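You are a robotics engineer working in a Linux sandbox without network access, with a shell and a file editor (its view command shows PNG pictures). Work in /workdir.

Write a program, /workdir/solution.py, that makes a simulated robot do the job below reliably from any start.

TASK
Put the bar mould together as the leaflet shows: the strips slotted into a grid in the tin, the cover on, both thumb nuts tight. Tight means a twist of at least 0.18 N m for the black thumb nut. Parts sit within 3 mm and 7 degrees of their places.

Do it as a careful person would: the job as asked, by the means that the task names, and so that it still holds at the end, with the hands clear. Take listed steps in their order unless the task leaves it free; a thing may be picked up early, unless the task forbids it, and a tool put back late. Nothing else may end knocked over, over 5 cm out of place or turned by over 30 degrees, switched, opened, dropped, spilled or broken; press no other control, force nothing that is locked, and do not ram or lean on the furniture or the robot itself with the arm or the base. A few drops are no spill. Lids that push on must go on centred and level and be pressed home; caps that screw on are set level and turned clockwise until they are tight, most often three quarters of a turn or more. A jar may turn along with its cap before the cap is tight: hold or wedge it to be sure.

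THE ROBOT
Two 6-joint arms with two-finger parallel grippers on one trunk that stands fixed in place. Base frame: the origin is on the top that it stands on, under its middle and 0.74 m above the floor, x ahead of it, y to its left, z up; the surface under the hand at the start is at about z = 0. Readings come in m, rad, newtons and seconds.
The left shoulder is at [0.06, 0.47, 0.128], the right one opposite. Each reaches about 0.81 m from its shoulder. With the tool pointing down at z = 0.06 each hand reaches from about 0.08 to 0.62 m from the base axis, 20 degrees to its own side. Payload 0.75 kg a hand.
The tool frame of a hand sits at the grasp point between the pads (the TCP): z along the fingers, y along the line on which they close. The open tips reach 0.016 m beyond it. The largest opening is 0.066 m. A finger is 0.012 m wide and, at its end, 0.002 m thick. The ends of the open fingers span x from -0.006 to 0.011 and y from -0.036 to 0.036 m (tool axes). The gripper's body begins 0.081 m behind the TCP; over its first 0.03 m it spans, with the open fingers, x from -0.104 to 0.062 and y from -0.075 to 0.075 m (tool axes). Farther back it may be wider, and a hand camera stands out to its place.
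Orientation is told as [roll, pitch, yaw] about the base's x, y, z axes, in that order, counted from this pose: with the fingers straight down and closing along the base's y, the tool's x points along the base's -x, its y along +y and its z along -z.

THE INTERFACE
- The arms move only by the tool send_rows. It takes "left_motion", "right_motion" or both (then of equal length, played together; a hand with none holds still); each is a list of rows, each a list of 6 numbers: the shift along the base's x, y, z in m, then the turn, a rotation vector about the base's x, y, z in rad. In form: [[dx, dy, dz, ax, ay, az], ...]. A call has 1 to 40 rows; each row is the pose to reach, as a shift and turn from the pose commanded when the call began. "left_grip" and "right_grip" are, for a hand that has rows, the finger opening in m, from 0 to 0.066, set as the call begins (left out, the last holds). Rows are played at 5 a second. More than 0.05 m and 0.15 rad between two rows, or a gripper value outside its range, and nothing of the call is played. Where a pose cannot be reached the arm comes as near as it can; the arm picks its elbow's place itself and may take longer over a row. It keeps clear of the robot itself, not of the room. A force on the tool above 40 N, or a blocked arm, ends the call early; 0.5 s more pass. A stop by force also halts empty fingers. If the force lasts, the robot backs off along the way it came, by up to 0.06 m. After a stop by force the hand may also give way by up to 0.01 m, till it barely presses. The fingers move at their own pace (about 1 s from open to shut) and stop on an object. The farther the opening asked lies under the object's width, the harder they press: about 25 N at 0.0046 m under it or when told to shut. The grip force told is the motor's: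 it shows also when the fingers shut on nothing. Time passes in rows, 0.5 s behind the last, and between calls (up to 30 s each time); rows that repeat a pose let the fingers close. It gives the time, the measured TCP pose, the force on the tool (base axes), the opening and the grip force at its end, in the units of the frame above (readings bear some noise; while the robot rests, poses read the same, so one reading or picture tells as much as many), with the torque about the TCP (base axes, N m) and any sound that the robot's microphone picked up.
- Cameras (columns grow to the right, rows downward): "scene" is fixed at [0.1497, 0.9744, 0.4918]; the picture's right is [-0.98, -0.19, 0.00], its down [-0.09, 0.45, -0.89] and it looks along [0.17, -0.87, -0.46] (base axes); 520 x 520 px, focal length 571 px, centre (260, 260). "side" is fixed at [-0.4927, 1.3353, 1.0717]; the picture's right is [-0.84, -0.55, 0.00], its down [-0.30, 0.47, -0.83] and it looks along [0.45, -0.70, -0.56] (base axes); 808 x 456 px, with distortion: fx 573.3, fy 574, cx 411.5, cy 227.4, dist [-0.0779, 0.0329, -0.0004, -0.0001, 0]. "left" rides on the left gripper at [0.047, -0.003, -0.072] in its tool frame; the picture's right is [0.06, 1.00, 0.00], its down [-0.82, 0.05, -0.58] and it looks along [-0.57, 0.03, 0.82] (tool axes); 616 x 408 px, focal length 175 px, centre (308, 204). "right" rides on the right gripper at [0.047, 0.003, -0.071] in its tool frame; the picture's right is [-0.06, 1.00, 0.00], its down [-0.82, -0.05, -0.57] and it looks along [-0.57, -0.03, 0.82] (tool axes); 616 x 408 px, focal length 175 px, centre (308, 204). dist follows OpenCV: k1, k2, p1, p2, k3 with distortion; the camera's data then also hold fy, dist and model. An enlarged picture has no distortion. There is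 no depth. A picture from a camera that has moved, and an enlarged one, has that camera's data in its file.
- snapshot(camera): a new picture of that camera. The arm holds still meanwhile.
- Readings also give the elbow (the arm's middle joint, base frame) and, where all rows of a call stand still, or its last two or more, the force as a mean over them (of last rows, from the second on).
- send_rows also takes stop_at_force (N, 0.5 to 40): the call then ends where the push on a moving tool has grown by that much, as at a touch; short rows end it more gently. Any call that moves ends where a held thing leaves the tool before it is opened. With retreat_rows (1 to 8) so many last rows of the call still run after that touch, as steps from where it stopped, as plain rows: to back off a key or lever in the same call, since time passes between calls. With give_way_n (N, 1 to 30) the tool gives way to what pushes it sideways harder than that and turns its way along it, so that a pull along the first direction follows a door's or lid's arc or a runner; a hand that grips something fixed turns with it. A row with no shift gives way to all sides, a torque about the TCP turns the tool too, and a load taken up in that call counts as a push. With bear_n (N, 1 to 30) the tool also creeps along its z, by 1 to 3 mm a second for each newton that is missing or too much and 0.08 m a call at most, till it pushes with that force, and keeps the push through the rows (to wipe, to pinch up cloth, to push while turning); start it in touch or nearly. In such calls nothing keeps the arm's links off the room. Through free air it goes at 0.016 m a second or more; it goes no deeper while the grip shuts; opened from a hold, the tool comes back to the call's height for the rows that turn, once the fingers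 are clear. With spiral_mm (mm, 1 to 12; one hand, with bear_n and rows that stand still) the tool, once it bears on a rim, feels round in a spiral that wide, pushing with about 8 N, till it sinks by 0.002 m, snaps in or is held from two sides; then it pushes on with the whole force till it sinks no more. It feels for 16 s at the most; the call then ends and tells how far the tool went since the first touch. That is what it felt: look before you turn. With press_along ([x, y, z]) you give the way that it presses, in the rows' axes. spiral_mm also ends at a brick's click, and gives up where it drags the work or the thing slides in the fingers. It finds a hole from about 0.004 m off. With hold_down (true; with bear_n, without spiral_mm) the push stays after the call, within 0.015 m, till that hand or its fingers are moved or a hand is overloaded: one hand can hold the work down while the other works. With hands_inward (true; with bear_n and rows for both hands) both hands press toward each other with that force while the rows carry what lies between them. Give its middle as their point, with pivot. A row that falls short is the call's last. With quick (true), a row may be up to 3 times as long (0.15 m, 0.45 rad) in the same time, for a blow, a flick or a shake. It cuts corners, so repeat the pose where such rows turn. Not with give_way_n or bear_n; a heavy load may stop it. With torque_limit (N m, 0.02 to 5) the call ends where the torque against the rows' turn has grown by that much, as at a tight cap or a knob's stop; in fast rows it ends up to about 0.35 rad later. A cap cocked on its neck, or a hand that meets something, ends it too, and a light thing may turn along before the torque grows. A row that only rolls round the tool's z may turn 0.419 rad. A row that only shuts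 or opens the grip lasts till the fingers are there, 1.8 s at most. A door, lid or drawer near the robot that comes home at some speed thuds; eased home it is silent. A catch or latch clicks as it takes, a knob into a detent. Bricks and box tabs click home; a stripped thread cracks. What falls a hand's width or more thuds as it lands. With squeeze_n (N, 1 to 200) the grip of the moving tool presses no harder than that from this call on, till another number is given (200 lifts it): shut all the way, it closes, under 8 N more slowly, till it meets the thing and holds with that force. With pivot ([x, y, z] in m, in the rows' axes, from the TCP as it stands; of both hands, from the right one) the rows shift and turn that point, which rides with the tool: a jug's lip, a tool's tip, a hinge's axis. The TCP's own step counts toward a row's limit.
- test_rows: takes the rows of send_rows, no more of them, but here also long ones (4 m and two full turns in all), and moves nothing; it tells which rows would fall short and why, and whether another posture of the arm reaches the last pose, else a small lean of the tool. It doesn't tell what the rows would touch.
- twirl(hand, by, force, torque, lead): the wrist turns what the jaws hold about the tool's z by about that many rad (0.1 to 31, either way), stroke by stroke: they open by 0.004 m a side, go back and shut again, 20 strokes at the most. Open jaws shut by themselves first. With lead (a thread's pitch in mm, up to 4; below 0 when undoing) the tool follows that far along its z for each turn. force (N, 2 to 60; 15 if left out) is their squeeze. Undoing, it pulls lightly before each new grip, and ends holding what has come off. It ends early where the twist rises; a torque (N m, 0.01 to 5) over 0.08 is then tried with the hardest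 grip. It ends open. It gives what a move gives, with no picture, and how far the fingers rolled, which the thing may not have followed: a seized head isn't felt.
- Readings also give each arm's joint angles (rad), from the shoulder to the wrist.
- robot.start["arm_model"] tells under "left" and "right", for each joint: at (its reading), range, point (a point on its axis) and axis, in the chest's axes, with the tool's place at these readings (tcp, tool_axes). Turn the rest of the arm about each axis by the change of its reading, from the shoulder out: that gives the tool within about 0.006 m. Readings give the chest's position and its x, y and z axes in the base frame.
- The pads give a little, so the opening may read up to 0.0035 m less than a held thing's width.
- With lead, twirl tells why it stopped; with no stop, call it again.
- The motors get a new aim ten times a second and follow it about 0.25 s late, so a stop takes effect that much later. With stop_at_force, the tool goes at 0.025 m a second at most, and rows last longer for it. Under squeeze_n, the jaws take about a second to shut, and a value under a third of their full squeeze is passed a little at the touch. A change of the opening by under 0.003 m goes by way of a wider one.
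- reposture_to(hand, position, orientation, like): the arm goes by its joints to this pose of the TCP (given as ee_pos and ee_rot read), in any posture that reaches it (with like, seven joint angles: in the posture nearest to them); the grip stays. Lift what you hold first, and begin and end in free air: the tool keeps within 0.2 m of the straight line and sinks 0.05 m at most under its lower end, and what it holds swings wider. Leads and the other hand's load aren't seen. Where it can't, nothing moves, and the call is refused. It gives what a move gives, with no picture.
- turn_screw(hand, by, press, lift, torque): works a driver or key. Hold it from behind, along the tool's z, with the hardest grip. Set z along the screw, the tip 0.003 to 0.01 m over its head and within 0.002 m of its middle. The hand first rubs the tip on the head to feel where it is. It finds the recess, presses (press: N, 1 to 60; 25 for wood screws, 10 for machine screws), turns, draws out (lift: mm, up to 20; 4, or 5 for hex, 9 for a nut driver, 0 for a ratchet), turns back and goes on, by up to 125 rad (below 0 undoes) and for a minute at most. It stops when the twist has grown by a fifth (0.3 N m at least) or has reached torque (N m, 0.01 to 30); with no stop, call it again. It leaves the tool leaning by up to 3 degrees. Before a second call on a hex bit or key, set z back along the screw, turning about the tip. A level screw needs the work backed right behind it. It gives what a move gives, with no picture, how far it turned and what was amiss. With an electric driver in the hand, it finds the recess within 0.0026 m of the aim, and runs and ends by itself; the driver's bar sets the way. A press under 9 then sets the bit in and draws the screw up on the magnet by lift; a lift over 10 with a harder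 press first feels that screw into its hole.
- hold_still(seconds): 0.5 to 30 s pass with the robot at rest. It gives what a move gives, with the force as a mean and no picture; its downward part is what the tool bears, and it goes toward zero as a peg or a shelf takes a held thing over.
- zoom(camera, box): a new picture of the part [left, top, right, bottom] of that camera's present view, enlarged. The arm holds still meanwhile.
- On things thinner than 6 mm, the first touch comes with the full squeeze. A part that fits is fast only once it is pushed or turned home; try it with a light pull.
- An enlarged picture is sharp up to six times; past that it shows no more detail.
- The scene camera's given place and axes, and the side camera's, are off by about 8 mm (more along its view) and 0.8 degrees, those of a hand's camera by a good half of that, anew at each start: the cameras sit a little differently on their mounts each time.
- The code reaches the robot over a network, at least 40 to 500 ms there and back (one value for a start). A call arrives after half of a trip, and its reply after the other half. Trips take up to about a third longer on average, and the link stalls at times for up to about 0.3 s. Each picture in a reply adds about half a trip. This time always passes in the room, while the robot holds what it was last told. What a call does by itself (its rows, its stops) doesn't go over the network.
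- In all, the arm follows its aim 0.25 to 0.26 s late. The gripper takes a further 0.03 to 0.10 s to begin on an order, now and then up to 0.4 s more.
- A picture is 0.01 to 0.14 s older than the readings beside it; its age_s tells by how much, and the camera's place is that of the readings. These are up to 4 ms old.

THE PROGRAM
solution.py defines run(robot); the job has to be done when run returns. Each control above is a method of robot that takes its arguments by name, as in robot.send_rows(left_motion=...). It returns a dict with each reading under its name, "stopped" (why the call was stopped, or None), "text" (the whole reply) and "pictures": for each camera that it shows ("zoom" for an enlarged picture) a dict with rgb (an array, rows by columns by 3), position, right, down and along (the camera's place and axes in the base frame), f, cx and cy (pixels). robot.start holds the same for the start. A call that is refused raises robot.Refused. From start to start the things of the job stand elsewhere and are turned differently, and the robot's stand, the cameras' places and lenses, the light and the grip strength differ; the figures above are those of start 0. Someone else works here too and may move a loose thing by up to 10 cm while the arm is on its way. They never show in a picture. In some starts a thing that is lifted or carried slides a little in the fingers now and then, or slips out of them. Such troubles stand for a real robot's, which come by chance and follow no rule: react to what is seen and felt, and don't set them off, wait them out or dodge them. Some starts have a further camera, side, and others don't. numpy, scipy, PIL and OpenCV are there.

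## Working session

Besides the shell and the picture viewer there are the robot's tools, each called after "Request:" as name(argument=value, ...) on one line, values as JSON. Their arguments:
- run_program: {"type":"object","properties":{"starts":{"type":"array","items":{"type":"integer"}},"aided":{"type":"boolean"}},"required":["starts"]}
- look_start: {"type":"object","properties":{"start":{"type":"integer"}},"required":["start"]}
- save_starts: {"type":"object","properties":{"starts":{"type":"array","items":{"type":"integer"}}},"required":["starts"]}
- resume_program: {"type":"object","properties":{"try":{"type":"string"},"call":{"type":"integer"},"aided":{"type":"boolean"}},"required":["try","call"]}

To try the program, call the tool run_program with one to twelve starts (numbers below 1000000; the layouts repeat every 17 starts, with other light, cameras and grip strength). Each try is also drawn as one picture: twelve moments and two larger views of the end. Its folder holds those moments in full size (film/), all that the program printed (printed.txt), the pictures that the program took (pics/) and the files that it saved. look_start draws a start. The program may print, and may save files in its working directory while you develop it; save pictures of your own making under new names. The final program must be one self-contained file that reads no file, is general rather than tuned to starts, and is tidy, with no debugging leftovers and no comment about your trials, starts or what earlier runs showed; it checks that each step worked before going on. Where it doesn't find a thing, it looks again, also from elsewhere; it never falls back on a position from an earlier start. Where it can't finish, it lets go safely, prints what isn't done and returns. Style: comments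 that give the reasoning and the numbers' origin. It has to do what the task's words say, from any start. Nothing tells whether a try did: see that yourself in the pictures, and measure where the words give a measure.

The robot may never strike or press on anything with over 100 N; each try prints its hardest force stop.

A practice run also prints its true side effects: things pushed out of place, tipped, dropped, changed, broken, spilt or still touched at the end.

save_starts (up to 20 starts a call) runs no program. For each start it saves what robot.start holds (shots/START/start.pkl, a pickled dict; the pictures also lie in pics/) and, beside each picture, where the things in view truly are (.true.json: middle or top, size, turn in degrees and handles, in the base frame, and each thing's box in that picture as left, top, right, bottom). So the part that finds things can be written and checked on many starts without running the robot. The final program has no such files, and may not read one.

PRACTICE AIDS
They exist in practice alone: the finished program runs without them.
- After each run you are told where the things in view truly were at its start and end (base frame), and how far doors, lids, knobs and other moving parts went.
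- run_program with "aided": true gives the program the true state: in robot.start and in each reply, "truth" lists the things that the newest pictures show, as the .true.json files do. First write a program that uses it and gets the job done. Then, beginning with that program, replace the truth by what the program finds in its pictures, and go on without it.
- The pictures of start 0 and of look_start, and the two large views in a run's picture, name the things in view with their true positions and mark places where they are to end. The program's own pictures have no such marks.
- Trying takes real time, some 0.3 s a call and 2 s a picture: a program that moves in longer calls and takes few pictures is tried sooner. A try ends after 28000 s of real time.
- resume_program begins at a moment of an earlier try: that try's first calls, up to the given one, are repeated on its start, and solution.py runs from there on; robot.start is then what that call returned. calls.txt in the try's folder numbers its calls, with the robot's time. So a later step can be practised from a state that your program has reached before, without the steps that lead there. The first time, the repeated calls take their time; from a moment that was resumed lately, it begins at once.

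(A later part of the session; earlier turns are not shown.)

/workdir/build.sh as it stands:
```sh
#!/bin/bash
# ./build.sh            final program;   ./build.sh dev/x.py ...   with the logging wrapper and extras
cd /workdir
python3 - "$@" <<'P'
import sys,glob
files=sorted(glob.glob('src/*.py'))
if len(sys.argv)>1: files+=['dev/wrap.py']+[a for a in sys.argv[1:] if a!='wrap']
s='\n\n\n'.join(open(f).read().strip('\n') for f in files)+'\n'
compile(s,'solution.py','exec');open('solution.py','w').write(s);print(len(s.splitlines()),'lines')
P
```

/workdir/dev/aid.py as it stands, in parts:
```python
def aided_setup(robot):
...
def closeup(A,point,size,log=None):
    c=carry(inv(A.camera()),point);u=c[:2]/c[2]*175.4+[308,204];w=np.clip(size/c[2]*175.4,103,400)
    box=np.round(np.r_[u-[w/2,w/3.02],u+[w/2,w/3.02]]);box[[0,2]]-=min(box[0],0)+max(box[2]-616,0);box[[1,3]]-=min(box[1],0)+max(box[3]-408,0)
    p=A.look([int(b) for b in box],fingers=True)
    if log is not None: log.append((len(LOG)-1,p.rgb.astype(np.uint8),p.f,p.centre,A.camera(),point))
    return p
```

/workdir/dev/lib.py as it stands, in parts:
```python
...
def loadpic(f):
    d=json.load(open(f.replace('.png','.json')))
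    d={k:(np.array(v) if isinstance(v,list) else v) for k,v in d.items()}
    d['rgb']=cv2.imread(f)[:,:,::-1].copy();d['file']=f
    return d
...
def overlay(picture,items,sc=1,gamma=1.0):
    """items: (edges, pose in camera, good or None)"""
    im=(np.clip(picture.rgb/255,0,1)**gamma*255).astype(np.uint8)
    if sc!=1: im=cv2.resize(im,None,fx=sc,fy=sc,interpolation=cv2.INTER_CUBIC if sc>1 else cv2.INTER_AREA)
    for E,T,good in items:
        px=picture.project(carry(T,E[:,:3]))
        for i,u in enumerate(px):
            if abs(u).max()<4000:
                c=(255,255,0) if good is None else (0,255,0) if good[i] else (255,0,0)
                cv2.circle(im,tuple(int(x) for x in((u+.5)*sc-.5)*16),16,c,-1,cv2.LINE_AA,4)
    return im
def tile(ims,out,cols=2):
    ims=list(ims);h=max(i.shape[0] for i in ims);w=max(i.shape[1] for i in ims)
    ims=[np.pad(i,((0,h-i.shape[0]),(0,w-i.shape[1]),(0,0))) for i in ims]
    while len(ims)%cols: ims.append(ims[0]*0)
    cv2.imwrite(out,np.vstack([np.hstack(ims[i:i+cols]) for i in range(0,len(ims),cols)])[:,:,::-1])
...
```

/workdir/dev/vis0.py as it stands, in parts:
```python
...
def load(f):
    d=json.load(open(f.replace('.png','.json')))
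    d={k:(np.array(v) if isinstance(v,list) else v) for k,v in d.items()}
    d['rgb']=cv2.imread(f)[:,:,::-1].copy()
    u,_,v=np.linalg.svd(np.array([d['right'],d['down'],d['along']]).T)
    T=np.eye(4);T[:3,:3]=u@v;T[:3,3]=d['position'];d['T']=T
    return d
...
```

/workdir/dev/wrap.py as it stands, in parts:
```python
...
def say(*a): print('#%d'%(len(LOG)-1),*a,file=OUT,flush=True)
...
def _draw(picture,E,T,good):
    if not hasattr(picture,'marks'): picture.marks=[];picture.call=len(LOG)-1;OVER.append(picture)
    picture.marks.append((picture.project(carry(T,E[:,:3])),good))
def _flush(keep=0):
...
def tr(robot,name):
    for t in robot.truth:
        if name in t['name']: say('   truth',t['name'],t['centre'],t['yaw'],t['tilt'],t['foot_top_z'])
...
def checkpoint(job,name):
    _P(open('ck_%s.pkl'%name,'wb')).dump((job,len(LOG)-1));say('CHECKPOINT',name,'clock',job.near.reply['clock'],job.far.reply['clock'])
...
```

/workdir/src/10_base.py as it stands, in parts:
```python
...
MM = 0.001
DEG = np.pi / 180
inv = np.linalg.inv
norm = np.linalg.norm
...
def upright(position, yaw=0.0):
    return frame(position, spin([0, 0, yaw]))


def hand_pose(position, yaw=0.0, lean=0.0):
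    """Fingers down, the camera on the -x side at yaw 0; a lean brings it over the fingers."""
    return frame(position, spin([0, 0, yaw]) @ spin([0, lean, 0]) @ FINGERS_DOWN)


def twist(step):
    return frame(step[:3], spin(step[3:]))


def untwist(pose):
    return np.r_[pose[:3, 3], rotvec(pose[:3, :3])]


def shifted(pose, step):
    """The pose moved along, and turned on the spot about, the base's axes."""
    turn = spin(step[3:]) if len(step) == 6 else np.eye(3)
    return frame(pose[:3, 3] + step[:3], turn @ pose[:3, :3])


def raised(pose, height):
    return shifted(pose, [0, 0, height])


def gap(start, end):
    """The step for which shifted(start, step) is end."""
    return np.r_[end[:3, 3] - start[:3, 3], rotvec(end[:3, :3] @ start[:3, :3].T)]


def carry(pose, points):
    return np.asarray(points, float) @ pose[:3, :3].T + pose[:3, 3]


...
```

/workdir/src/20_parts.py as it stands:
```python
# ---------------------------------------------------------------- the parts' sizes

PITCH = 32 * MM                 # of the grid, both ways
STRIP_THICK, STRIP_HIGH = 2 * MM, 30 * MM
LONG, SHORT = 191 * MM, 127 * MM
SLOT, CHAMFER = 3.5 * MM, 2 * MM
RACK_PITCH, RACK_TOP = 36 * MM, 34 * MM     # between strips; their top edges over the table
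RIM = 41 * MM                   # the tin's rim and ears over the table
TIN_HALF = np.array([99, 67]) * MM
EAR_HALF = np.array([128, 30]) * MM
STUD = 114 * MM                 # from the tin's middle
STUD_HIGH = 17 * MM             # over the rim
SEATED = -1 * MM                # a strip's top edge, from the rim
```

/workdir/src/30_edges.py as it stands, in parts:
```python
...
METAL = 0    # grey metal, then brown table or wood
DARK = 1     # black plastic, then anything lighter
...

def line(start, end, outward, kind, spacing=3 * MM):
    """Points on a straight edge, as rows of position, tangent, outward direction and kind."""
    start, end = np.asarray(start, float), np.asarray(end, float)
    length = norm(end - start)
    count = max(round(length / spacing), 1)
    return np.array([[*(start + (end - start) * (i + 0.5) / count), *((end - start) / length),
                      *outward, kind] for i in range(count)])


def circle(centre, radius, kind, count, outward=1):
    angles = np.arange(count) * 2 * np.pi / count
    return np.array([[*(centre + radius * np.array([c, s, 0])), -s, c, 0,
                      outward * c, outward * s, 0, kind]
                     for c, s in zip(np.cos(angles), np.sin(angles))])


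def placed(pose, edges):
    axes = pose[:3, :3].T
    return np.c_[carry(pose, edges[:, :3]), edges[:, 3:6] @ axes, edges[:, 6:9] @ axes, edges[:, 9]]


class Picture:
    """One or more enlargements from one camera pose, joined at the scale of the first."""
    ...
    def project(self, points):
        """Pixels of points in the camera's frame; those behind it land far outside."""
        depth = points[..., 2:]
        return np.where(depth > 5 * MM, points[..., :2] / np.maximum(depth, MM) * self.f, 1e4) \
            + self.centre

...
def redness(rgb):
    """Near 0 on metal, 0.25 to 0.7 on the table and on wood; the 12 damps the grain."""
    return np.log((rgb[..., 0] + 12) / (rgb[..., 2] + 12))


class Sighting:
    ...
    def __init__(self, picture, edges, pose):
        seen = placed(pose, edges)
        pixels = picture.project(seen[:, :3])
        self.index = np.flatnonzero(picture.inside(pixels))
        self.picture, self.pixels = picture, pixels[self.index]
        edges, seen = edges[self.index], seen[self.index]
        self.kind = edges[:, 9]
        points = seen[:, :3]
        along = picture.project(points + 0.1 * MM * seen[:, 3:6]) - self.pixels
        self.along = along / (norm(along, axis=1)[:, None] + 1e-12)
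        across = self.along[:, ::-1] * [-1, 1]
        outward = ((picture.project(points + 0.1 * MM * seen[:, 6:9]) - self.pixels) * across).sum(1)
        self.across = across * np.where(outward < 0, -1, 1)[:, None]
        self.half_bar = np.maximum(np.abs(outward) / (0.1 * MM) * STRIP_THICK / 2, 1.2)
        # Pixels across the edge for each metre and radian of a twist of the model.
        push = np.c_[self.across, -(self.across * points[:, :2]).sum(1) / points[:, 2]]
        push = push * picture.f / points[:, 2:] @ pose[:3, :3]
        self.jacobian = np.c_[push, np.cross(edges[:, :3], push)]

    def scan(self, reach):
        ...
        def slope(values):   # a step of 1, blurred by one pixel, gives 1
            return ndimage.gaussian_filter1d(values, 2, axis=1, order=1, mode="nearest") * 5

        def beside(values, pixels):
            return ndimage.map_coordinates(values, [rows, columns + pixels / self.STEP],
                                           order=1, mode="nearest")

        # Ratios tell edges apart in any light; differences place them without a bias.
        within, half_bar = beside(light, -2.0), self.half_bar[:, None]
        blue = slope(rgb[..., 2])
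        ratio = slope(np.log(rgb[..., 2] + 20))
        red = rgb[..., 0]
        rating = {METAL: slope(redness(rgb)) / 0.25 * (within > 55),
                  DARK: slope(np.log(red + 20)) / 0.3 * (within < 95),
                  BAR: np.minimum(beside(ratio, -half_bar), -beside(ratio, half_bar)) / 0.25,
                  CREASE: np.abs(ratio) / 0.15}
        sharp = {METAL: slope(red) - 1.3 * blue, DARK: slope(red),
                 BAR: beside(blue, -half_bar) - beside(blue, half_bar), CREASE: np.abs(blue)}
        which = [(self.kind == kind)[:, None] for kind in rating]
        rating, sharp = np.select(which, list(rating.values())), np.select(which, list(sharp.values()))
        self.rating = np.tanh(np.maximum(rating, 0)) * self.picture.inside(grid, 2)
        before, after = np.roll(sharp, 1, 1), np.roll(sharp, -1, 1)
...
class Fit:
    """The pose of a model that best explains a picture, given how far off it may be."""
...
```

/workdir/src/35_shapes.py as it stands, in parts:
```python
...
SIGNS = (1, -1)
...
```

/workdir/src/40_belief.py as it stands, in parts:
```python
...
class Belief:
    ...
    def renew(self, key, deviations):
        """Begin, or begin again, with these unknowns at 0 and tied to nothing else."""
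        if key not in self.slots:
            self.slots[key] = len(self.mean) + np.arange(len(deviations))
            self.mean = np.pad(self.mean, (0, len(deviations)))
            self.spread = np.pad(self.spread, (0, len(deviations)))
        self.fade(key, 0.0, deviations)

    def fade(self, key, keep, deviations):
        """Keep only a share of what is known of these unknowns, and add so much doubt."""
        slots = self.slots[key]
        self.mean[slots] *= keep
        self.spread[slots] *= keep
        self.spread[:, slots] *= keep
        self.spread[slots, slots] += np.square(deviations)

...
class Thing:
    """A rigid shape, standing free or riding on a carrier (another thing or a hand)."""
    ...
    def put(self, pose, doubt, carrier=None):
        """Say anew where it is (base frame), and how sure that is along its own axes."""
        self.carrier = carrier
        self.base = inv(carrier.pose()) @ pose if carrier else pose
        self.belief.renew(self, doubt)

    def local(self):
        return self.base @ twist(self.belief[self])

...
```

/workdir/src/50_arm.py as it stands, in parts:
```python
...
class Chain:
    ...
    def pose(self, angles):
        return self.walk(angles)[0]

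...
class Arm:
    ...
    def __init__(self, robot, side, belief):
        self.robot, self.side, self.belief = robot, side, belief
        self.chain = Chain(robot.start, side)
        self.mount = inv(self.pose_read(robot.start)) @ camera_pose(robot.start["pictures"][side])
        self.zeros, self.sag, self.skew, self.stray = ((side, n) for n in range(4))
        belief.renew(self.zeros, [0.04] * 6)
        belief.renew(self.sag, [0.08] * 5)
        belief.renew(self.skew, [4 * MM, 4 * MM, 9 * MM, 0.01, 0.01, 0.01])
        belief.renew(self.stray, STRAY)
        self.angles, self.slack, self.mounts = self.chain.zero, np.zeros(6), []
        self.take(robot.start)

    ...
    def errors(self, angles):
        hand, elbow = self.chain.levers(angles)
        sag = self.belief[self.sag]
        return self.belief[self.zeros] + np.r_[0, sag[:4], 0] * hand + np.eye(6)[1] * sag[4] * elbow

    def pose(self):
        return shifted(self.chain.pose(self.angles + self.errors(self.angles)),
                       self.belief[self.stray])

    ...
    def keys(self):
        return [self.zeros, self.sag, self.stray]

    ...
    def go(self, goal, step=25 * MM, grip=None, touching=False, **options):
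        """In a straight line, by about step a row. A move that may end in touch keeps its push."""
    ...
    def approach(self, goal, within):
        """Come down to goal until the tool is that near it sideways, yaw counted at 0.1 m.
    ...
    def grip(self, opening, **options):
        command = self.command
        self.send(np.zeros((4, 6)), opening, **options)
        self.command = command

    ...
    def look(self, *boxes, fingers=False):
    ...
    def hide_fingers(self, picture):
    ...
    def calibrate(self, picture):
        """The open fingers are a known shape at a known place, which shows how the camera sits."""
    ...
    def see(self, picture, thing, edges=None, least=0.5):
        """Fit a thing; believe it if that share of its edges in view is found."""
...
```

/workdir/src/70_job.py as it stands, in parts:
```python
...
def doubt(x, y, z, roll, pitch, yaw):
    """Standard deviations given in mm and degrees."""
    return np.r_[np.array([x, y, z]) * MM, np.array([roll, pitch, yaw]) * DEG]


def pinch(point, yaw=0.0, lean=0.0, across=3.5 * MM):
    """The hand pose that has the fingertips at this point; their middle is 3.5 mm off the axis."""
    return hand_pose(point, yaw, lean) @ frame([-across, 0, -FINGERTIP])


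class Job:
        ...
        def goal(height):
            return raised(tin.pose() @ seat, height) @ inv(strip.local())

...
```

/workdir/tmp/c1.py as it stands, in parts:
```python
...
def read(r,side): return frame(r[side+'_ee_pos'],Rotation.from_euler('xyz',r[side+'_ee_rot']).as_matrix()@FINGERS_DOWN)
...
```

View /workdir/tmp/a.png

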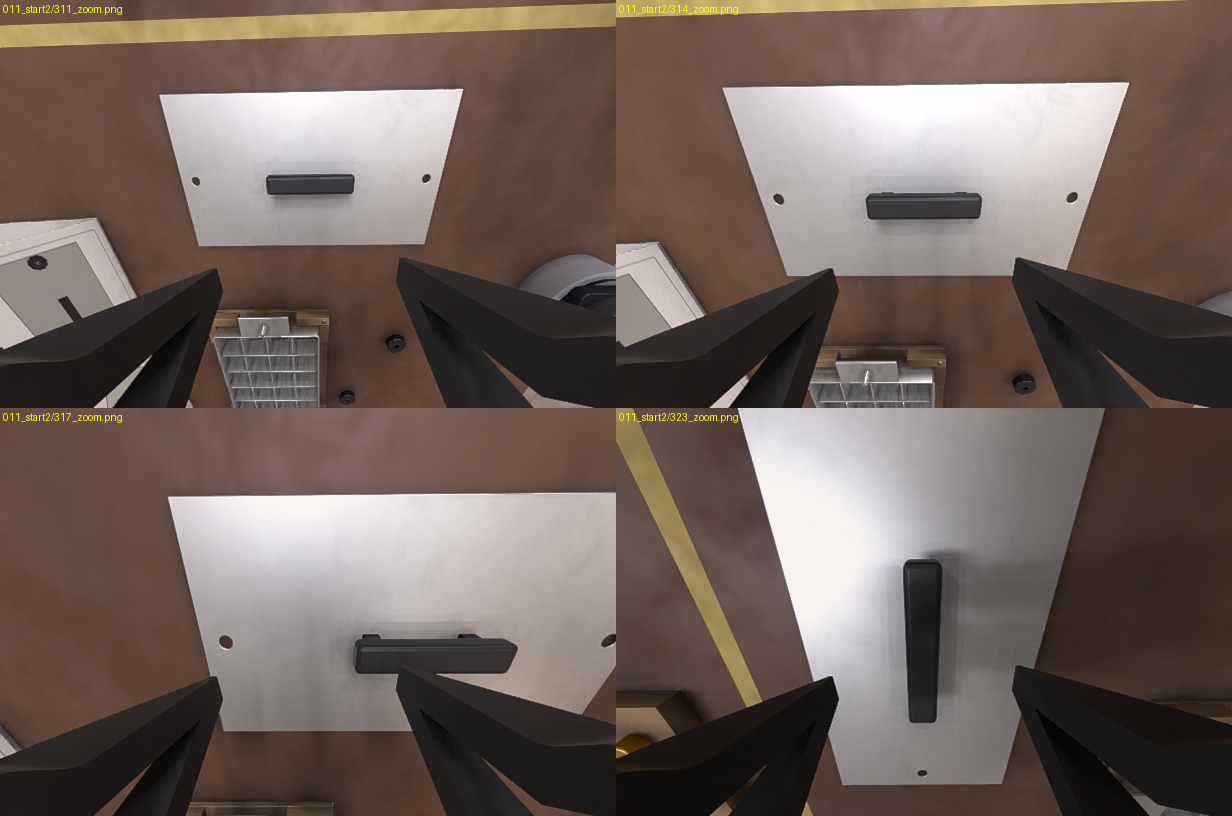

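```bash
cd /workdir; cat > tmp/s3.py <<'E'
import sys; sys.path.insert(0,'dev')
from lib import *
S=pickle.load(open('runs/011_start2/shots.pkl','rb'))
def plate():
    E=[]
    for a in SIGNS:
        E+=[line((-.126,a*.068,0),(.126,a*.068,0),(0,a,0),METAL),line((a*.128,-.066,0),(a*.128,.066,0),(a,0,0),METAL)]
    return np.vstack(E)
E=plate();ims=[]
for s,n,c,yaw in zip(S[6:],(314,317,320,323),([.308,-.135],[.243,-.129],[.243,-.129],[.243,-.129]),(-1,0,0,0)):
    p=Picture([loadpic('runs/011_start2/pics/%d_zoom.png'%n)])
    T=inv(s[4])@upright([*c,.002],yaw*DEG)
    f=Fit(p,E,T,np.diag(doubt(10,10,10,3,3,3)**2));f=Fit(p,E,f.pose,np.diag(doubt(2,2,2,1,1,1)**2))
    print(f.good.sum(),f.shown.sum(),np.sqrt(np.diag(inv(f.information)))*1000)
    if n==314: T314=f.pose
    if n==317: T317=f.pose
    if n==320: T320=f.pose
    ims.append(overlay(p,[(E,f.pose,f.good)]))
def back(T,s,u,z):
    C=inv(T);d=C[:3,:3]@np.r_[(np.array(u)-s[3])/s[2],1];return (C[:3,3]+d*(z-C[2,3])/d[2])*1000
for u in((84,215),(549,215),(316,265),(316,178)): print(u,back(T314,S[6],u,.029))
for u in((12,205),(61,205),(37,181),(37,230)): print(u,back(T317,S[7],u,0))
def backy(T,s,u,y):
    C=inv(T);d=C[:3,:3]@np.r_[(np.array(u)-s[3])/s[2],1];return (C[:3,3]+d*(y-C[1,3])/d[1])*1000
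print(inv(T320)[:3,3])
for u in((320,593-408),(320,643-408),(52,640-408),(592,650-408)): print(u,backy(T320,S[8],u,.007*np.sign(inv(T320)[1,3])))
print(back(T320,S[8],(320,720-408),.029))
tile(ims,'tmp/a.png')
E
python3 tmp/s3.py
```

```text
231 256 [0.2573 0.0471 0.1029 2.4374 3.2359 0.5494]
159 210 [0.2118 0.0647 0.2087 4.8007 1.7684 0.5859]
126 138 [0.5092 0.237  0.0974 3.1993 3.1049 3.5289]
161 186 [0.336  0.1152 0.0936 3.4092 1.5184 0.7109]
(84, 215) [39.6527 -1.6637 29.    ]
(549, 215) [-40.0556  -1.27    29.    ]
(316, 265) [-0.1592  7.0464 29.    ]
(316, 178) [-0.2875 -7.4804 29.    ]
(12, 205) [118.2008  -0.0009   0.    ]
(61, 205) [109.4902   0.0327   0.    ]
(37, 181) [112.9664  -4.2641   0.    ]
(37, 230) [114.6041   4.6197   0.    ]
[ 0.0026 -0.0746  0.1157]
(320, 185) [ 0.2058 -7.     16.8833]
(320, 235) [ 0.2363 -7.     28.4003]
(52, 232) [38.5525 -7.     28.6854]
(592, 242) [-38.7547  -7.      28.9712]
[-0.2071  7.0085 29.    ]
```

```bash
cd /workdir
cat > dev/e8.py <<'E'
def experiment(robot):
    job=Job(robot);A=job.near
    A.go(hand_pose([.22,.47,.2],0))
    first=True
    def test(G):
        nonlocal first
        r=robot.r.test_rows(left_motion=[gap(A.command,raised(G,.15)).tolist(),gap(A.command,G).tolist()])
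        if first or ('short' in r['text'] and not hasattr(test,'x')): 
            say({k:v for k,v in r.items() if k!='pictures'});first=False
            if 'would' in r['text'] and 'body' in r['text']: test.x=1
        import re
        m=re.findall(r'short by ([0-9.]+) m',r['text'])
        return '%3.0f'%(1000*max(map(float,m))) if m else '  .'
    for yaw,lean in((90,20),(90,0),(-90,20),(-90,0)):
        say('yaw',yaw,'lean',lean,'cols x .15...20')
        for y in(.39,.42,.45,.48,.51,.54,.57):
            say(y,' '.join(test(pinch([x,y,.022],yaw*DEG,lean*DEG)) for x in(.15,.16,.17,.18,.19,.20)))
    for P in((.14,.346),(.036,.265),(.204,.416),(.12,.36),(.1,.1)):
        say(P,' '.join(test(pinch([*P,.005],yaw*DEG,0)) for yaw in range(-150,151,30)))
    shots=[]
    t=[t for t in robot.start['truth'] if 'thumb' in t['name']][0];P=np.array(t['centre'])
    A.go(hand_pose(P+[0,0,.15]));A.calibrate(A.look(fingers=True))
    for yaw,lean,off in((0,0,(0,0,.12)),(0,0,(.03,0,.06)),(0,0,(0,0,.03)),(0,-20,(0,0,.04)),(60,-30,(0,0,.05))):
        A.go(hand_pose(P+off,yaw*DEG,lean*DEG));closeup(A,P,.05,shots)
    pickle.dump(shots,open('shots.pkl','wb'))
E
./build.sh dev/aid.py dev/e8.py
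```

```text
878 lines
```

Request:
run_program(starts=[2], aided=true)

```text
start 2: the program ran to its end; ended at 68 s after 236 calls; force stops 0; side effects: none; picture: runs/012_start2/film.png
truly, at the start (base frame, m): long slotted strip middle [0.241, 0.4, 0.019], turned -90.0 degrees; long slotted strip middle [0.277, 0.4, 0.019], turned -90.0 degrees; long slotted strip middle [0.313, 0.4, 0.019], turned -90.0 degrees; short slotted strip middle [0.349, 0.4, 0.019], turned -90.0 degrees; short slotted strip middle [0.385, 0.4, 0.019], turned -90.0 degrees; short slotted strip middle [0.421, 0.4, 0.019], turned -90.0 degrees; short slotted strip middle [0.457, 0.4, 0.019], turned -90.0 degrees; short slotted strip middle [0.493, 0.4, 0.019], turned -90.0 degrees; bar mould cover middle [0.308, -0.135, 0.016], turned -1.0 degrees; black thumb nut middle [0.251, 0.202, 0.008], turned -87.0 degrees; black thumb nut middle [0.191, 0.079, 0.008], turned 57.0 degrees; thin guide pillar middle [0.437, -0.37, 0.054], turned -90.0 degrees; dark punch middle [0.367, -0.37, 0.032], turned -90.0 degrees; thick guide pillar middle [0.437, -0.31, 0.054], turned -90.0 degrees; brass stop pin middle [0.302, -0.37, 0.019], turned -90.0 degrees; dark punch middle [0.367, -0.31, 0.032], turned -90.0 degrees
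truly, at the end (base frame, m): long slotted strip middle [0.241, 0.4, 0.019], turned -90.0 degrees; long slotted strip middle [0.277, 0.4, 0.019], turned -90.0 degrees; long slotted strip middle [0.313, 0.4, 0.019], turned -90.0 degrees; short slotted strip middle [0.349, 0.4, 0.019], turned -90.0 degrees; short slotted strip middle [0.385, 0.4, 0.019], turned -90.0 degrees; short slotted strip middle [0.421, 0.4, 0.019], turned -90.0 degrees; short slotted strip middle [0.457, 0.4, 0.019], turned -90.0 degrees; short slotted strip middle [0.493, 0.4, 0.019], turned -90.0 degrees; bar mould cover middle [0.308, -0.135, 0.016], turned -1.0 degrees; black thumb nut middle [0.251, 0.202, 0.008], turned -87.0 degrees; black thumb nut middle [0.191, 0.079, 0.008], turned 57.0 degrees; bar mould tin middle [0.367, 0.135, 0.032], turned -90.0 degrees; thin guide pillar middle [0.437, -0.37, 0.054], turned -90.0 degrees; dark punch middle [0.367, -0.37, 0.032], turned -90.0 degrees; thick guide pillar middle [0.437, -0.31, 0.054], turned -90.0 degrees; brass stop pin middle [0.302, -0.37, 0.019], turned -90.0 degrees
calls 14 real 85
```

```bash
cd /workdir; cut -c1-900 runs/012_start2/trace.txt | grep -v ' go '; cat > tmp/s1.py <<'E'
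import sys; sys.path.insert(0,'dev')
from lib import *
S=pickle.load(open('runs/012_start2/shots.pkl','rb'))
tile([(255*(cv2.resize(s[1],(616,408))/255)**.6).astype(np.uint8) for s in S[:6]],'tmp/a.png',3)
for s in S: print(s[2],carry(inv(s[4]),s[5]),s[4][:3,3]-s[5])
E
python3 tmp/s1.py
```

```text
#1 yaw 90 lean 20 cols x .15...20
#1 {'stopped': None, 'text': "left hand would fall short: row 2 (row 2: the arm would meet the robot's body; short by 0.067 m and 0.0 rad; no clear posture reaches the last pose from here)", 'left hand would fall short': "row 2 (row 2: the arm would meet the robot's body; short by 0.067 m and 0.0 rad; no clear posture reaches the last pose from here)", 'truth': [{'name': 'long slotted strip', 'centre': [0.241, 0.4, 0.019], 'size': [0.191, 0.002, 0.03], 'yaw': -90.0, 'tilt': 0, 'foot_top_z': [0.004, 0.034]}, {'name': 'long slotted strip', 'centre': [0.277, 0.4, 0.019], 'size': [0.191, 0.002, 0.03], 'yaw': -90.0, 'tilt': 0, 'foot_top_z': [0.004, 0.034]}, {'name': 'long slotted strip', 'centre': [0.313, 0.4, 0.019], 'size': [0.191, 0.002, 0.03], 'yaw': -90.0, 'tilt': 0, 'foot_top_z': [0.004, 0.034]}, {'name': 'short slotted strip', 'centre': [0.349, 0.4, 0.019], 'size': [0.127, 0.002, 0.03]
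#1 0.39  67  67  67  67  59  50
#1 0.42  84  71  67  67  67  67
#1 0.45  96  84  73  68  68  65
#1 0.48  99  90  68  68  68  68
#1 0.51  88  68  68  68  68  68
#1 0.54  68  68  68  68  65  42
#1 0.57  40   .   .   .   .   .
#1 yaw 90 lean 0 cols x .15...20
#1 0.39  64  64  64  64  56  41
#1 0.42  76  64  64  64  64  64
#1 0.45  94  78  67  67  67  64
#1 0.48  96  82  67  67  67  67
#1 0.51  81  67  67  67  67  67
#1 0.54  67  67  67  67  67  53
#1 0.57  64  50  41  31  22  10
#1 yaw -90 lean 20 cols x .15...20
#1 0.39  67  67  65  64  44   .
#1 0.42  67  67  67  67  67  64
#1 0.45  94  84  68  68  67  67
#1 0.48 119 101  68  68  68  68
#1 0.51 117  93  68  68  68  68
#1 0.54  93  76  68  68  68  61
#1 0.57  67  62  58  55  46  40
#1 yaw -90 lean 0 cols x .15...20
#1 0.39  64  64  64  64  55  36
#1 0.42  71  64  64  64  64  64
#1 0.45  93  76  67  67  67  64
#1 0.48  96  81  67  67  67  67
#1 0.51  81  67  67  67  67  67
#1 0.54  67  67  67  67  67  56
#1 0.57  65  56  47  40  31  23
#1 (0.14, 0.346)  82  59   .   .  47  84  84  69  29 110  24
#1 (0.036, 0.265)   .   .   .   .   .   .   .   .  22  65  94
#1 (0.204, 0.416)  60  66  73  46   .   .  50  75  73  49   6
#1 (0.12, 0.36)  87  83  68  33  84  84  89  89  71   6  26
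#1 (0.1, 0.1)   .   .   .   .   .   .   .   .   .  75 124
1049.0 [ 0.0063 -0.0715  0.1925] [-0.0518 -0.0103  0.1986]
1049.0 [ 0.0063 -0.0605  0.1265] [-0.0231 -0.0081  0.1382]
1049.0 [ 0.0026 -0.0179  0.1169] [-0.0517 -0.0069  0.1062]
1049.0 [ 0.0059 -0.0332  0.1148] [-0.0736 -0.0098  0.0938]
1049.0 [ 0.006  -0.0473  0.1148] [-0.0349 -0.0763  0.0918]
```

View /workdir/tmp/a.png

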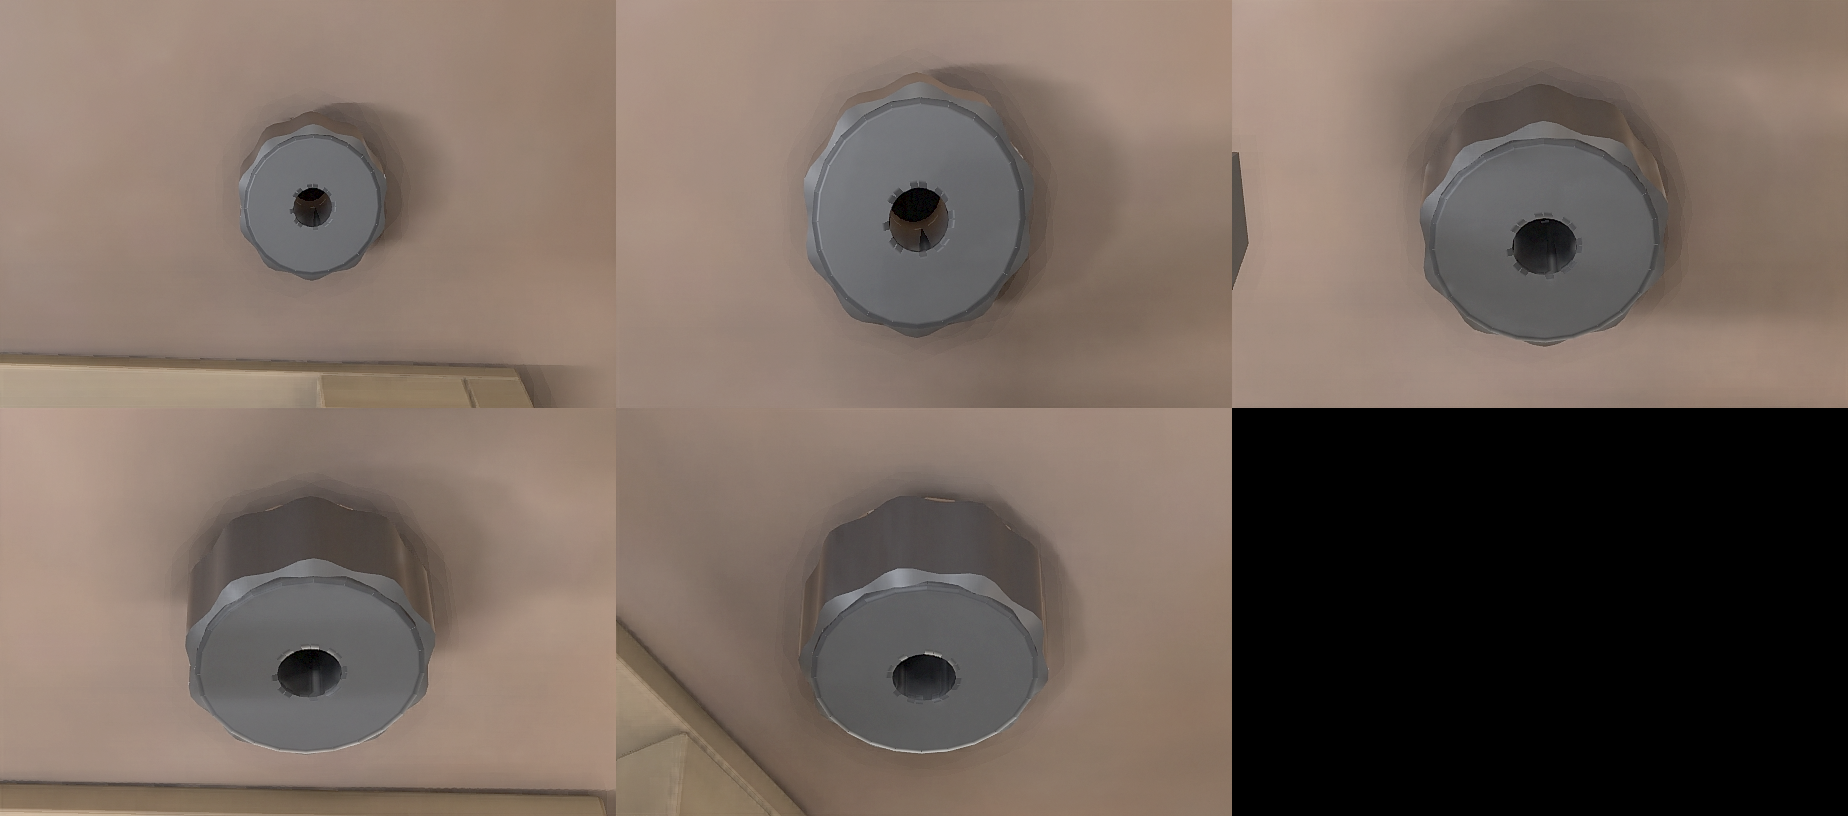

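```bash
cd /workdir
python3 - <<'E'
import re
p='src/30_edges.py';s=open(p).read()
s=s.replace('''def line(start, end, outward, kind, spacing=3 * MM):
    """Points on a straight edge, as rows of position, tangent, outward direction and kind."""''','''def line(start, end, outward, kind, spacing=3 * MM, wall=0.0):
    """Points on a straight edge, as rows of position, tangent, outward direction, kind and the
    height of the wall under it. Where that wall is in view, its foot makes the outline."""''')
s=s.replace("*outward, kind] for i in range(count)])","*outward, kind, wall] for i in range(count)])")
s=s.replace("def circle(centre, radius, kind, count, outward=1):","def circle(centre, radius, kind, count, outward=1, wall=0.0):")
s=s.replace("outward * c, outward * s, 0, kind]","outward * c, outward * s, 0, kind, wall]")
s=s.replace("edges[:, 6:9] @ axes, edges[:, 9]]","edges[:, 6:9] @ axes, edges[:, 9:]]")
s=s.replace('''        seen = placed(pose, edges)
        pixels =''','''        walled = ((inv(pose)[:3, 3] - edges[:, :3]) * edges[:, 6:9]).sum(1) > 0
        edges = edges - np.outer(walled * edges[:, 10], np.eye(11)[2])
        seen = placed(pose, edges)
        pixels =''')
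s=s.replace('''DARK: slope(np.log(red + 20)) / 0.3 * (within < 95),''','''DARK: np.maximum(slope(np.log(red + 20)) / 0.3, reddening) * (within < 110),''')
s=s.replace('''METAL: slope(redness(rgb)) / 0.25 * (within > 55),''','''METAL: reddening * (within > 55),''')
s=s.replace('''        red = rgb[..., 0]
''','''        red, reddening = rgb[..., 0], slope(redness(rgb)) / 0.25
''')
open(p,'w').write(s)
p='src/20_parts.py';s=open(p).read()
s=s.replace("STUD_HIGH = 17 * MM ","STUD_HIGH = 16.6 * MM ")
s+='''COVER_HALF, PLATE, HOLE = np.array([128, 68]) * MM, 2 * MM, 9 * MM
HANDLE_HALF, HANDLE_TOP, HANDLE_HIGH = np.array([40, 7]) * MM, 30 * MM, 12 * MM
NUT_WIDE, NUT_HIGH, BORE = 26.2 * MM, 16 * MM, 6.3 * MM
'''
open(p,'w').write(s)
p='src/35_shapes.py';s=open(p).read()
s+='''

def rectangle(half, z, kind, wall, corner):
    long, wide = half
    edges = []
    for a in SIGNS:
        edges += [line((corner - long, a * wide, z), (long - corner, a * wide, z), (0, a, 0),
                       kind, wall=wall),
                  line((a * long, corner - wide, z), (a * long, wide - corner, z), (a, 0, 0),
                       kind, min(3 * MM, wide / 5), wall)]
    return np.vstack(edges)


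def cover_edges():
    """Origin in the middle of the plate's top face, x from hole to hole."""
    return np.vstack([rectangle(COVER_HALF, 0, METAL, PLATE, 2 * MM),
                      rectangle(HANDLE_HALF, HANDLE_TOP - MM, DARK, HANDLE_HIGH - 2 * MM, 2 * MM)])


def nut_edges():
    """Origin in the middle of the underside. The ten lobes, 0.5 mm proud, average out."""
    return np.vstack([circle([0, 0, NUT_HIGH - 1.5 * MM], NUT_WIDE / 2, DARK, 40, wall=NUT_HIGH - 1.5 * MM),
                      circle([0, 0, NUT_HIGH], BORE / 2, DARK, 12)])
'''
open(p,'w').write(s)
p='src/50_arm.py';s=open(p).read()
s=s.replace('''        self.zeros, self.sag, self.skew, self.stray = ((side, n) for n in range(4))''','''        self.zeros, self.sag, self.load, self.skew, self.stray = ((side, n) for n in range(5))''')
s=s.replace('''        belief.renew(self.skew, [4''','''        belief.renew(self.load, [0] * 5)
        belief.renew(self.skew, [4''')
s=s.replace("sag = self.belief[self.sag]","sag = self.belief[self.sag] + self.belief[self.load]")
s=s.replace("return [self.zeros, self.sag, self.stray]","return [self.zeros, self.sag, self.load, self.stray]")
open(p,'w').write(s)
p='dev/wrap.py';s=open(p).read()
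s=s.replace("picture.marks.append((picture.project(carry(T,E[:,:3])),good))","picture.marks.append((picture.project(carry(T,E[:,:3]-np.outer((((inv(T)[:3,3]-E[:,:3])*E[:,6:9]).sum(1)>0)*E[:,10],[0,0,1]))),good))")
open(p,'w').write(s)
p='dev/lib.py';s=open(p).read()
s=s.replace("px=picture.project(carry(T,E[:,:3]))","px=picture.project(carry(T,E[:,:3]-np.outer((((inv(T)[:3,3]-E[:,:3])*E[:,6:9]).sum(1)>0)*E[:,10],[0,0,1])))")
open(p,'w').write(s)
E
cat > dev/e9.py <<'E'
def T(robot,name,k=0): return [t for t in robot.truth if name in t['name']][k]
def experiment(robot):
    job=aided_setup(robot);A,R,tin,B=job.near,job.far,job.tin,job.belief
    nuts=[t for t in robot.start['truth'] if 'thumb' in t['name']]
    cover=Thing(B,'cover',cover_edges())
    A.go(hand_pose([.3,.3,.2]))
    r=robot.test_rows(left_motion=[[0,0,-.05,0,0,0]]);say({k:v for k,v in r.items() if k!='truth'})
    for g in(.066,.02):
        try:
            r=robot.test_rows(left_motion=[gap(A.command,pinch([.19,.48,z],np.pi/2,0)).tolist() for z in(.2,.02)],left_grip=g);say(g,r['text'])
        except Exception as e: say(e)
    R.go(hand_pose([.28,-.1,.22],-90*DEG,10*DEG));p=R.look(fingers=True);R.calibrate(p);R.hide_fingers(p)
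    tin.put(tin.pose(),doubt(.5,.5,.3,.05,.05,.1))
    def loc(arm):
        t=T(robot,'cover');cover.put(upright([*t['centre'][:2],PLATE],((t['yaw']+90)%180-90)*DEG),doubt(3,3,.2,.05,.05,2))
    loc(R);R.see(p,cover)
    R.go(hand_pose([.28,-.05,.22],-60*DEG,0));p=R.look();R.see(p,tin);R.see(p,cover)
    def pick(arm,grip):
        arm.go(raised(cover.pose()@grip,.1),grip=.04);p=arm.look();loc(arm);arm.see(p,cover)
        arm.go(raised(cover.pose()@grip,.035));p=arm.look()
        if norm(T(robot,'cover')['centre'][:2]-cover.pose()[:2,3])>.01:
            say('moved');arm.go(raised(arm.pose(),.06));loc(arm);return pick(arm,grip)
        arm.see(p,cover)
        arm.go(cover.pose()@grip,step=.006);arm.see(arm.look(),cover)
        arm.grip(0)
        off = untwist(grip @ inv(arm.pose()) @ cover.pose()) * [1, 0, 1, 0, 1, 0]
        cover.put(arm.pose() @ inv(grip) @ twist(off), doubt(1,1,1,1,1,1), arm)
        arm.see(arm.look(),cover)
        B.renew(arm.load,[.03]*4+[0])
        arm.go(raised(arm.pose(), 30 * MM), step=8 * MM);arm.go(raised(arm.pose(), 30 * MM))
        B.fade(cover,1,doubt(1,.5,1,1,1,.3));arm.see(arm.look(),cover);tr(robot,'cover');say('believe',cover.pose()[:3,3]*1000)
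    def release(arm,carrier=None):
        arm.grip(.04);P=cover.pose();B.renew(arm.load,[0]*5);cover.put(P,doubt(2,2,3,1,1,1),carrier)
        arm.go(raised(arm.pose(), 30 * MM), step=8 * MM);arm.go(raised(arm.pose(), 60 * MM));arm.see(arm.look(),cover);tr(robot,'cover')
    pick(R,pinch([0,0,HANDLE_TOP-.014],0,0))
    spot=upright([.23,-.10,PLATE],110*DEG)
    R.go(raised(spot,.06)@inv(cover.local()));R.see(R.look(),cover);tr(robot,'cover');say('believe',cover.pose()[:3,3]*1000)
    R.go(raised(spot,.015)@inv(cover.local()));R.go(raised(spot,-.006)@inv(cover.local()),step=.004,touching=True)
    release(R);R.go(hand_pose([.3,-.35,.22]))
    checkpoint(job,'relay')
    def loc(arm):
        t=T(robot,'cover');cover.put(upright([*t['centre'][:2],PLATE],(t['yaw']%180)*DEG),doubt(3,3,.2,.05,.05,2))
    pick(A,pinch([0,0,HANDLE_TOP-.014],0,25*DEG))
    seat=upright([0,0,PLATE]);goal=lambda h,d=(0,0,0):shifted(tin.pose()@seat,np.array(d)+[0,0,h])@inv(cover.local())
    A.go(raised(A.pose(),.05))
    for d in((-.06,-.05,0),(.04,.05,0)):
        A.go(goal(.05,d));p=A.look();B.fade(cover,1,doubt(.5,.1,.5,.1,.5,.1));A.see(p,cover);A.see(p,tin,least=.1);tr(robot,'cover');say('believe',cover.pose()[:3,3]*1000,B[A.load]*1000)
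    A.approach(goal(STUD_HIGH+.004),.001);A.see(A.look(),cover);tr(robot,'cover');say('miss',untwist(inv(tin.pose()@seat)@cover.pose())*1000)
    for h in(.01,-.004): A.go(goal(h),step=.003,touching=True)
    A.see(A.look(),cover);say('miss',untwist(inv(tin.pose()@seat)@cover.pose())*1000)
    release(A,tin);say('miss',untwist(inv(tin.pose()@seat)@cover.pose())*1000)
    job.cover=cover;job.nut_places=[t['centre'] for t in nuts];checkpoint(job,'cover')
E
./build.sh dev/aid.py dev/e9.py
```

```text
935 lines
```

Request:
run_program(starts=[2], aided=true)

```text
start 2: the program ran to its end; ended at 77 s after 38 calls; force stops 0; side effects: none; picture: runs/013_start2/film.png
truly, at the start (base frame, m): long slotted strip middle [0.241, 0.4, 0.019], turned -90.0 degrees; long slotted strip middle [0.277, 0.4, 0.019], turned -90.0 degrees; long slotted strip middle [0.313, 0.4, 0.019], turned -90.0 degrees; short slotted strip middle [0.349, 0.4, 0.019], turned -90.0 degrees; short slotted strip middle [0.385, 0.4, 0.019], turned -90.0 degrees; short slotted strip middle [0.421, 0.4, 0.019], turned -90.0 degrees; short slotted strip middle [0.457, 0.4, 0.019], turned -90.0 degrees; short slotted strip middle [0.493, 0.4, 0.019], turned -90.0 degrees; bar mould cover middle [0.308, -0.135, 0.016], turned -1.0 degrees; black thumb nut middle [0.251, 0.202, 0.008], turned -87.0 degrees; black thumb nut middle [0.191, 0.079, 0.008], turned 57.0 degrees; thin guide pillar middle [0.437, -0.37, 0.054], turned -90.0 degrees; dark punch middle [0.367, -0.37, 0.032], turned -90.0 degrees; thick guide pillar middle [0.437, -0.31, 0.054], turned -90.0 degrees; brass stop pin middle [0.302, -0.37, 0.019], turned -90.0 degrees; dark punch middle [0.367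, -0.31, 0.032], turned -90.0 degrees
truly, at the end (base frame, m): long slotted strip middle [0.241, 0.4, 0.019], turned -90.0 degrees; long slotted strip middle [0.277, 0.4, 0.019], turned -90.0 degrees; long slotted strip middle [0.313, 0.4, 0.019], turned -90.0 degrees; short slotted strip middle [0.349, 0.4, 0.019], turned -90.0 degrees; short slotted strip middle [0.385, 0.4, 0.019], turned -90.0 degrees; short slotted strip middle [0.421, 0.4, 0.019], turned -90.0 degrees; short slotted strip middle [0.457, 0.4, 0.019], turned -90.0 degrees; short slotted strip middle [0.493, 0.4, 0.019], turned -90.0 degrees; bar mould cover middle [0.229, -0.1, 0.016], turned 110.0 degrees; black thumb nut middle [0.251, 0.202, 0.008], turned -87.0 degrees; black thumb nut middle [0.191, 0.079, 0.008], turned 57.0 degrees; dark punch middle [0.367, -0.37, 0.032], turned -90.0 degrees; dark punch middle [0.367, -0.31, 0.032], turned -90.0 degrees; brass stop pin middle [0.302, -0.37, 0.019], turned -90.0 degrees; brass stop pin middle [0.302, -0.31, 0.019], turned -90.0 degrees; thin guide pillar middle [0.437, -0.37, 0.054], turned -90.0 degrees
^^^^^
  File "solution.py", line 926, in experiment
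    pick(A,pinch([0,0,HANDLE_TOP-.014],0,25*DEG))
    ~~~~^^^^^^^^^^^^^^^^^^^^^^^^^^^^^^^^^^^^^^^^^
  File "solution.py", line 902, in pick
    arm.go(raised(cover.pose()@grip,.1),grip=.04);p=arm.look();loc(arm);arm.see(p,cover)
    ~~~~~~^^^^^^^^^^^^^^^^^^^^^^^^^^^^^^^^^^^^^^^
  File "solution.py", line 832, in _go2
    r=_go(s,goal,*a,**k);say('go',s.side[0],goal[:3,3]*1000,'off',gap(goal,s.pose())*1000,'F',s.reply[s.side+'_force'],'w',s.opening);return r
  File "solution.py", line 620, in go
    raise Trouble(f"the {self.side} arm does not reach {goal[:3, 3].round(3)}")
<run_path>.Trouble: the left arm does not reach [ 0.23 -0.09  0.13]

calls 39 real 67
```

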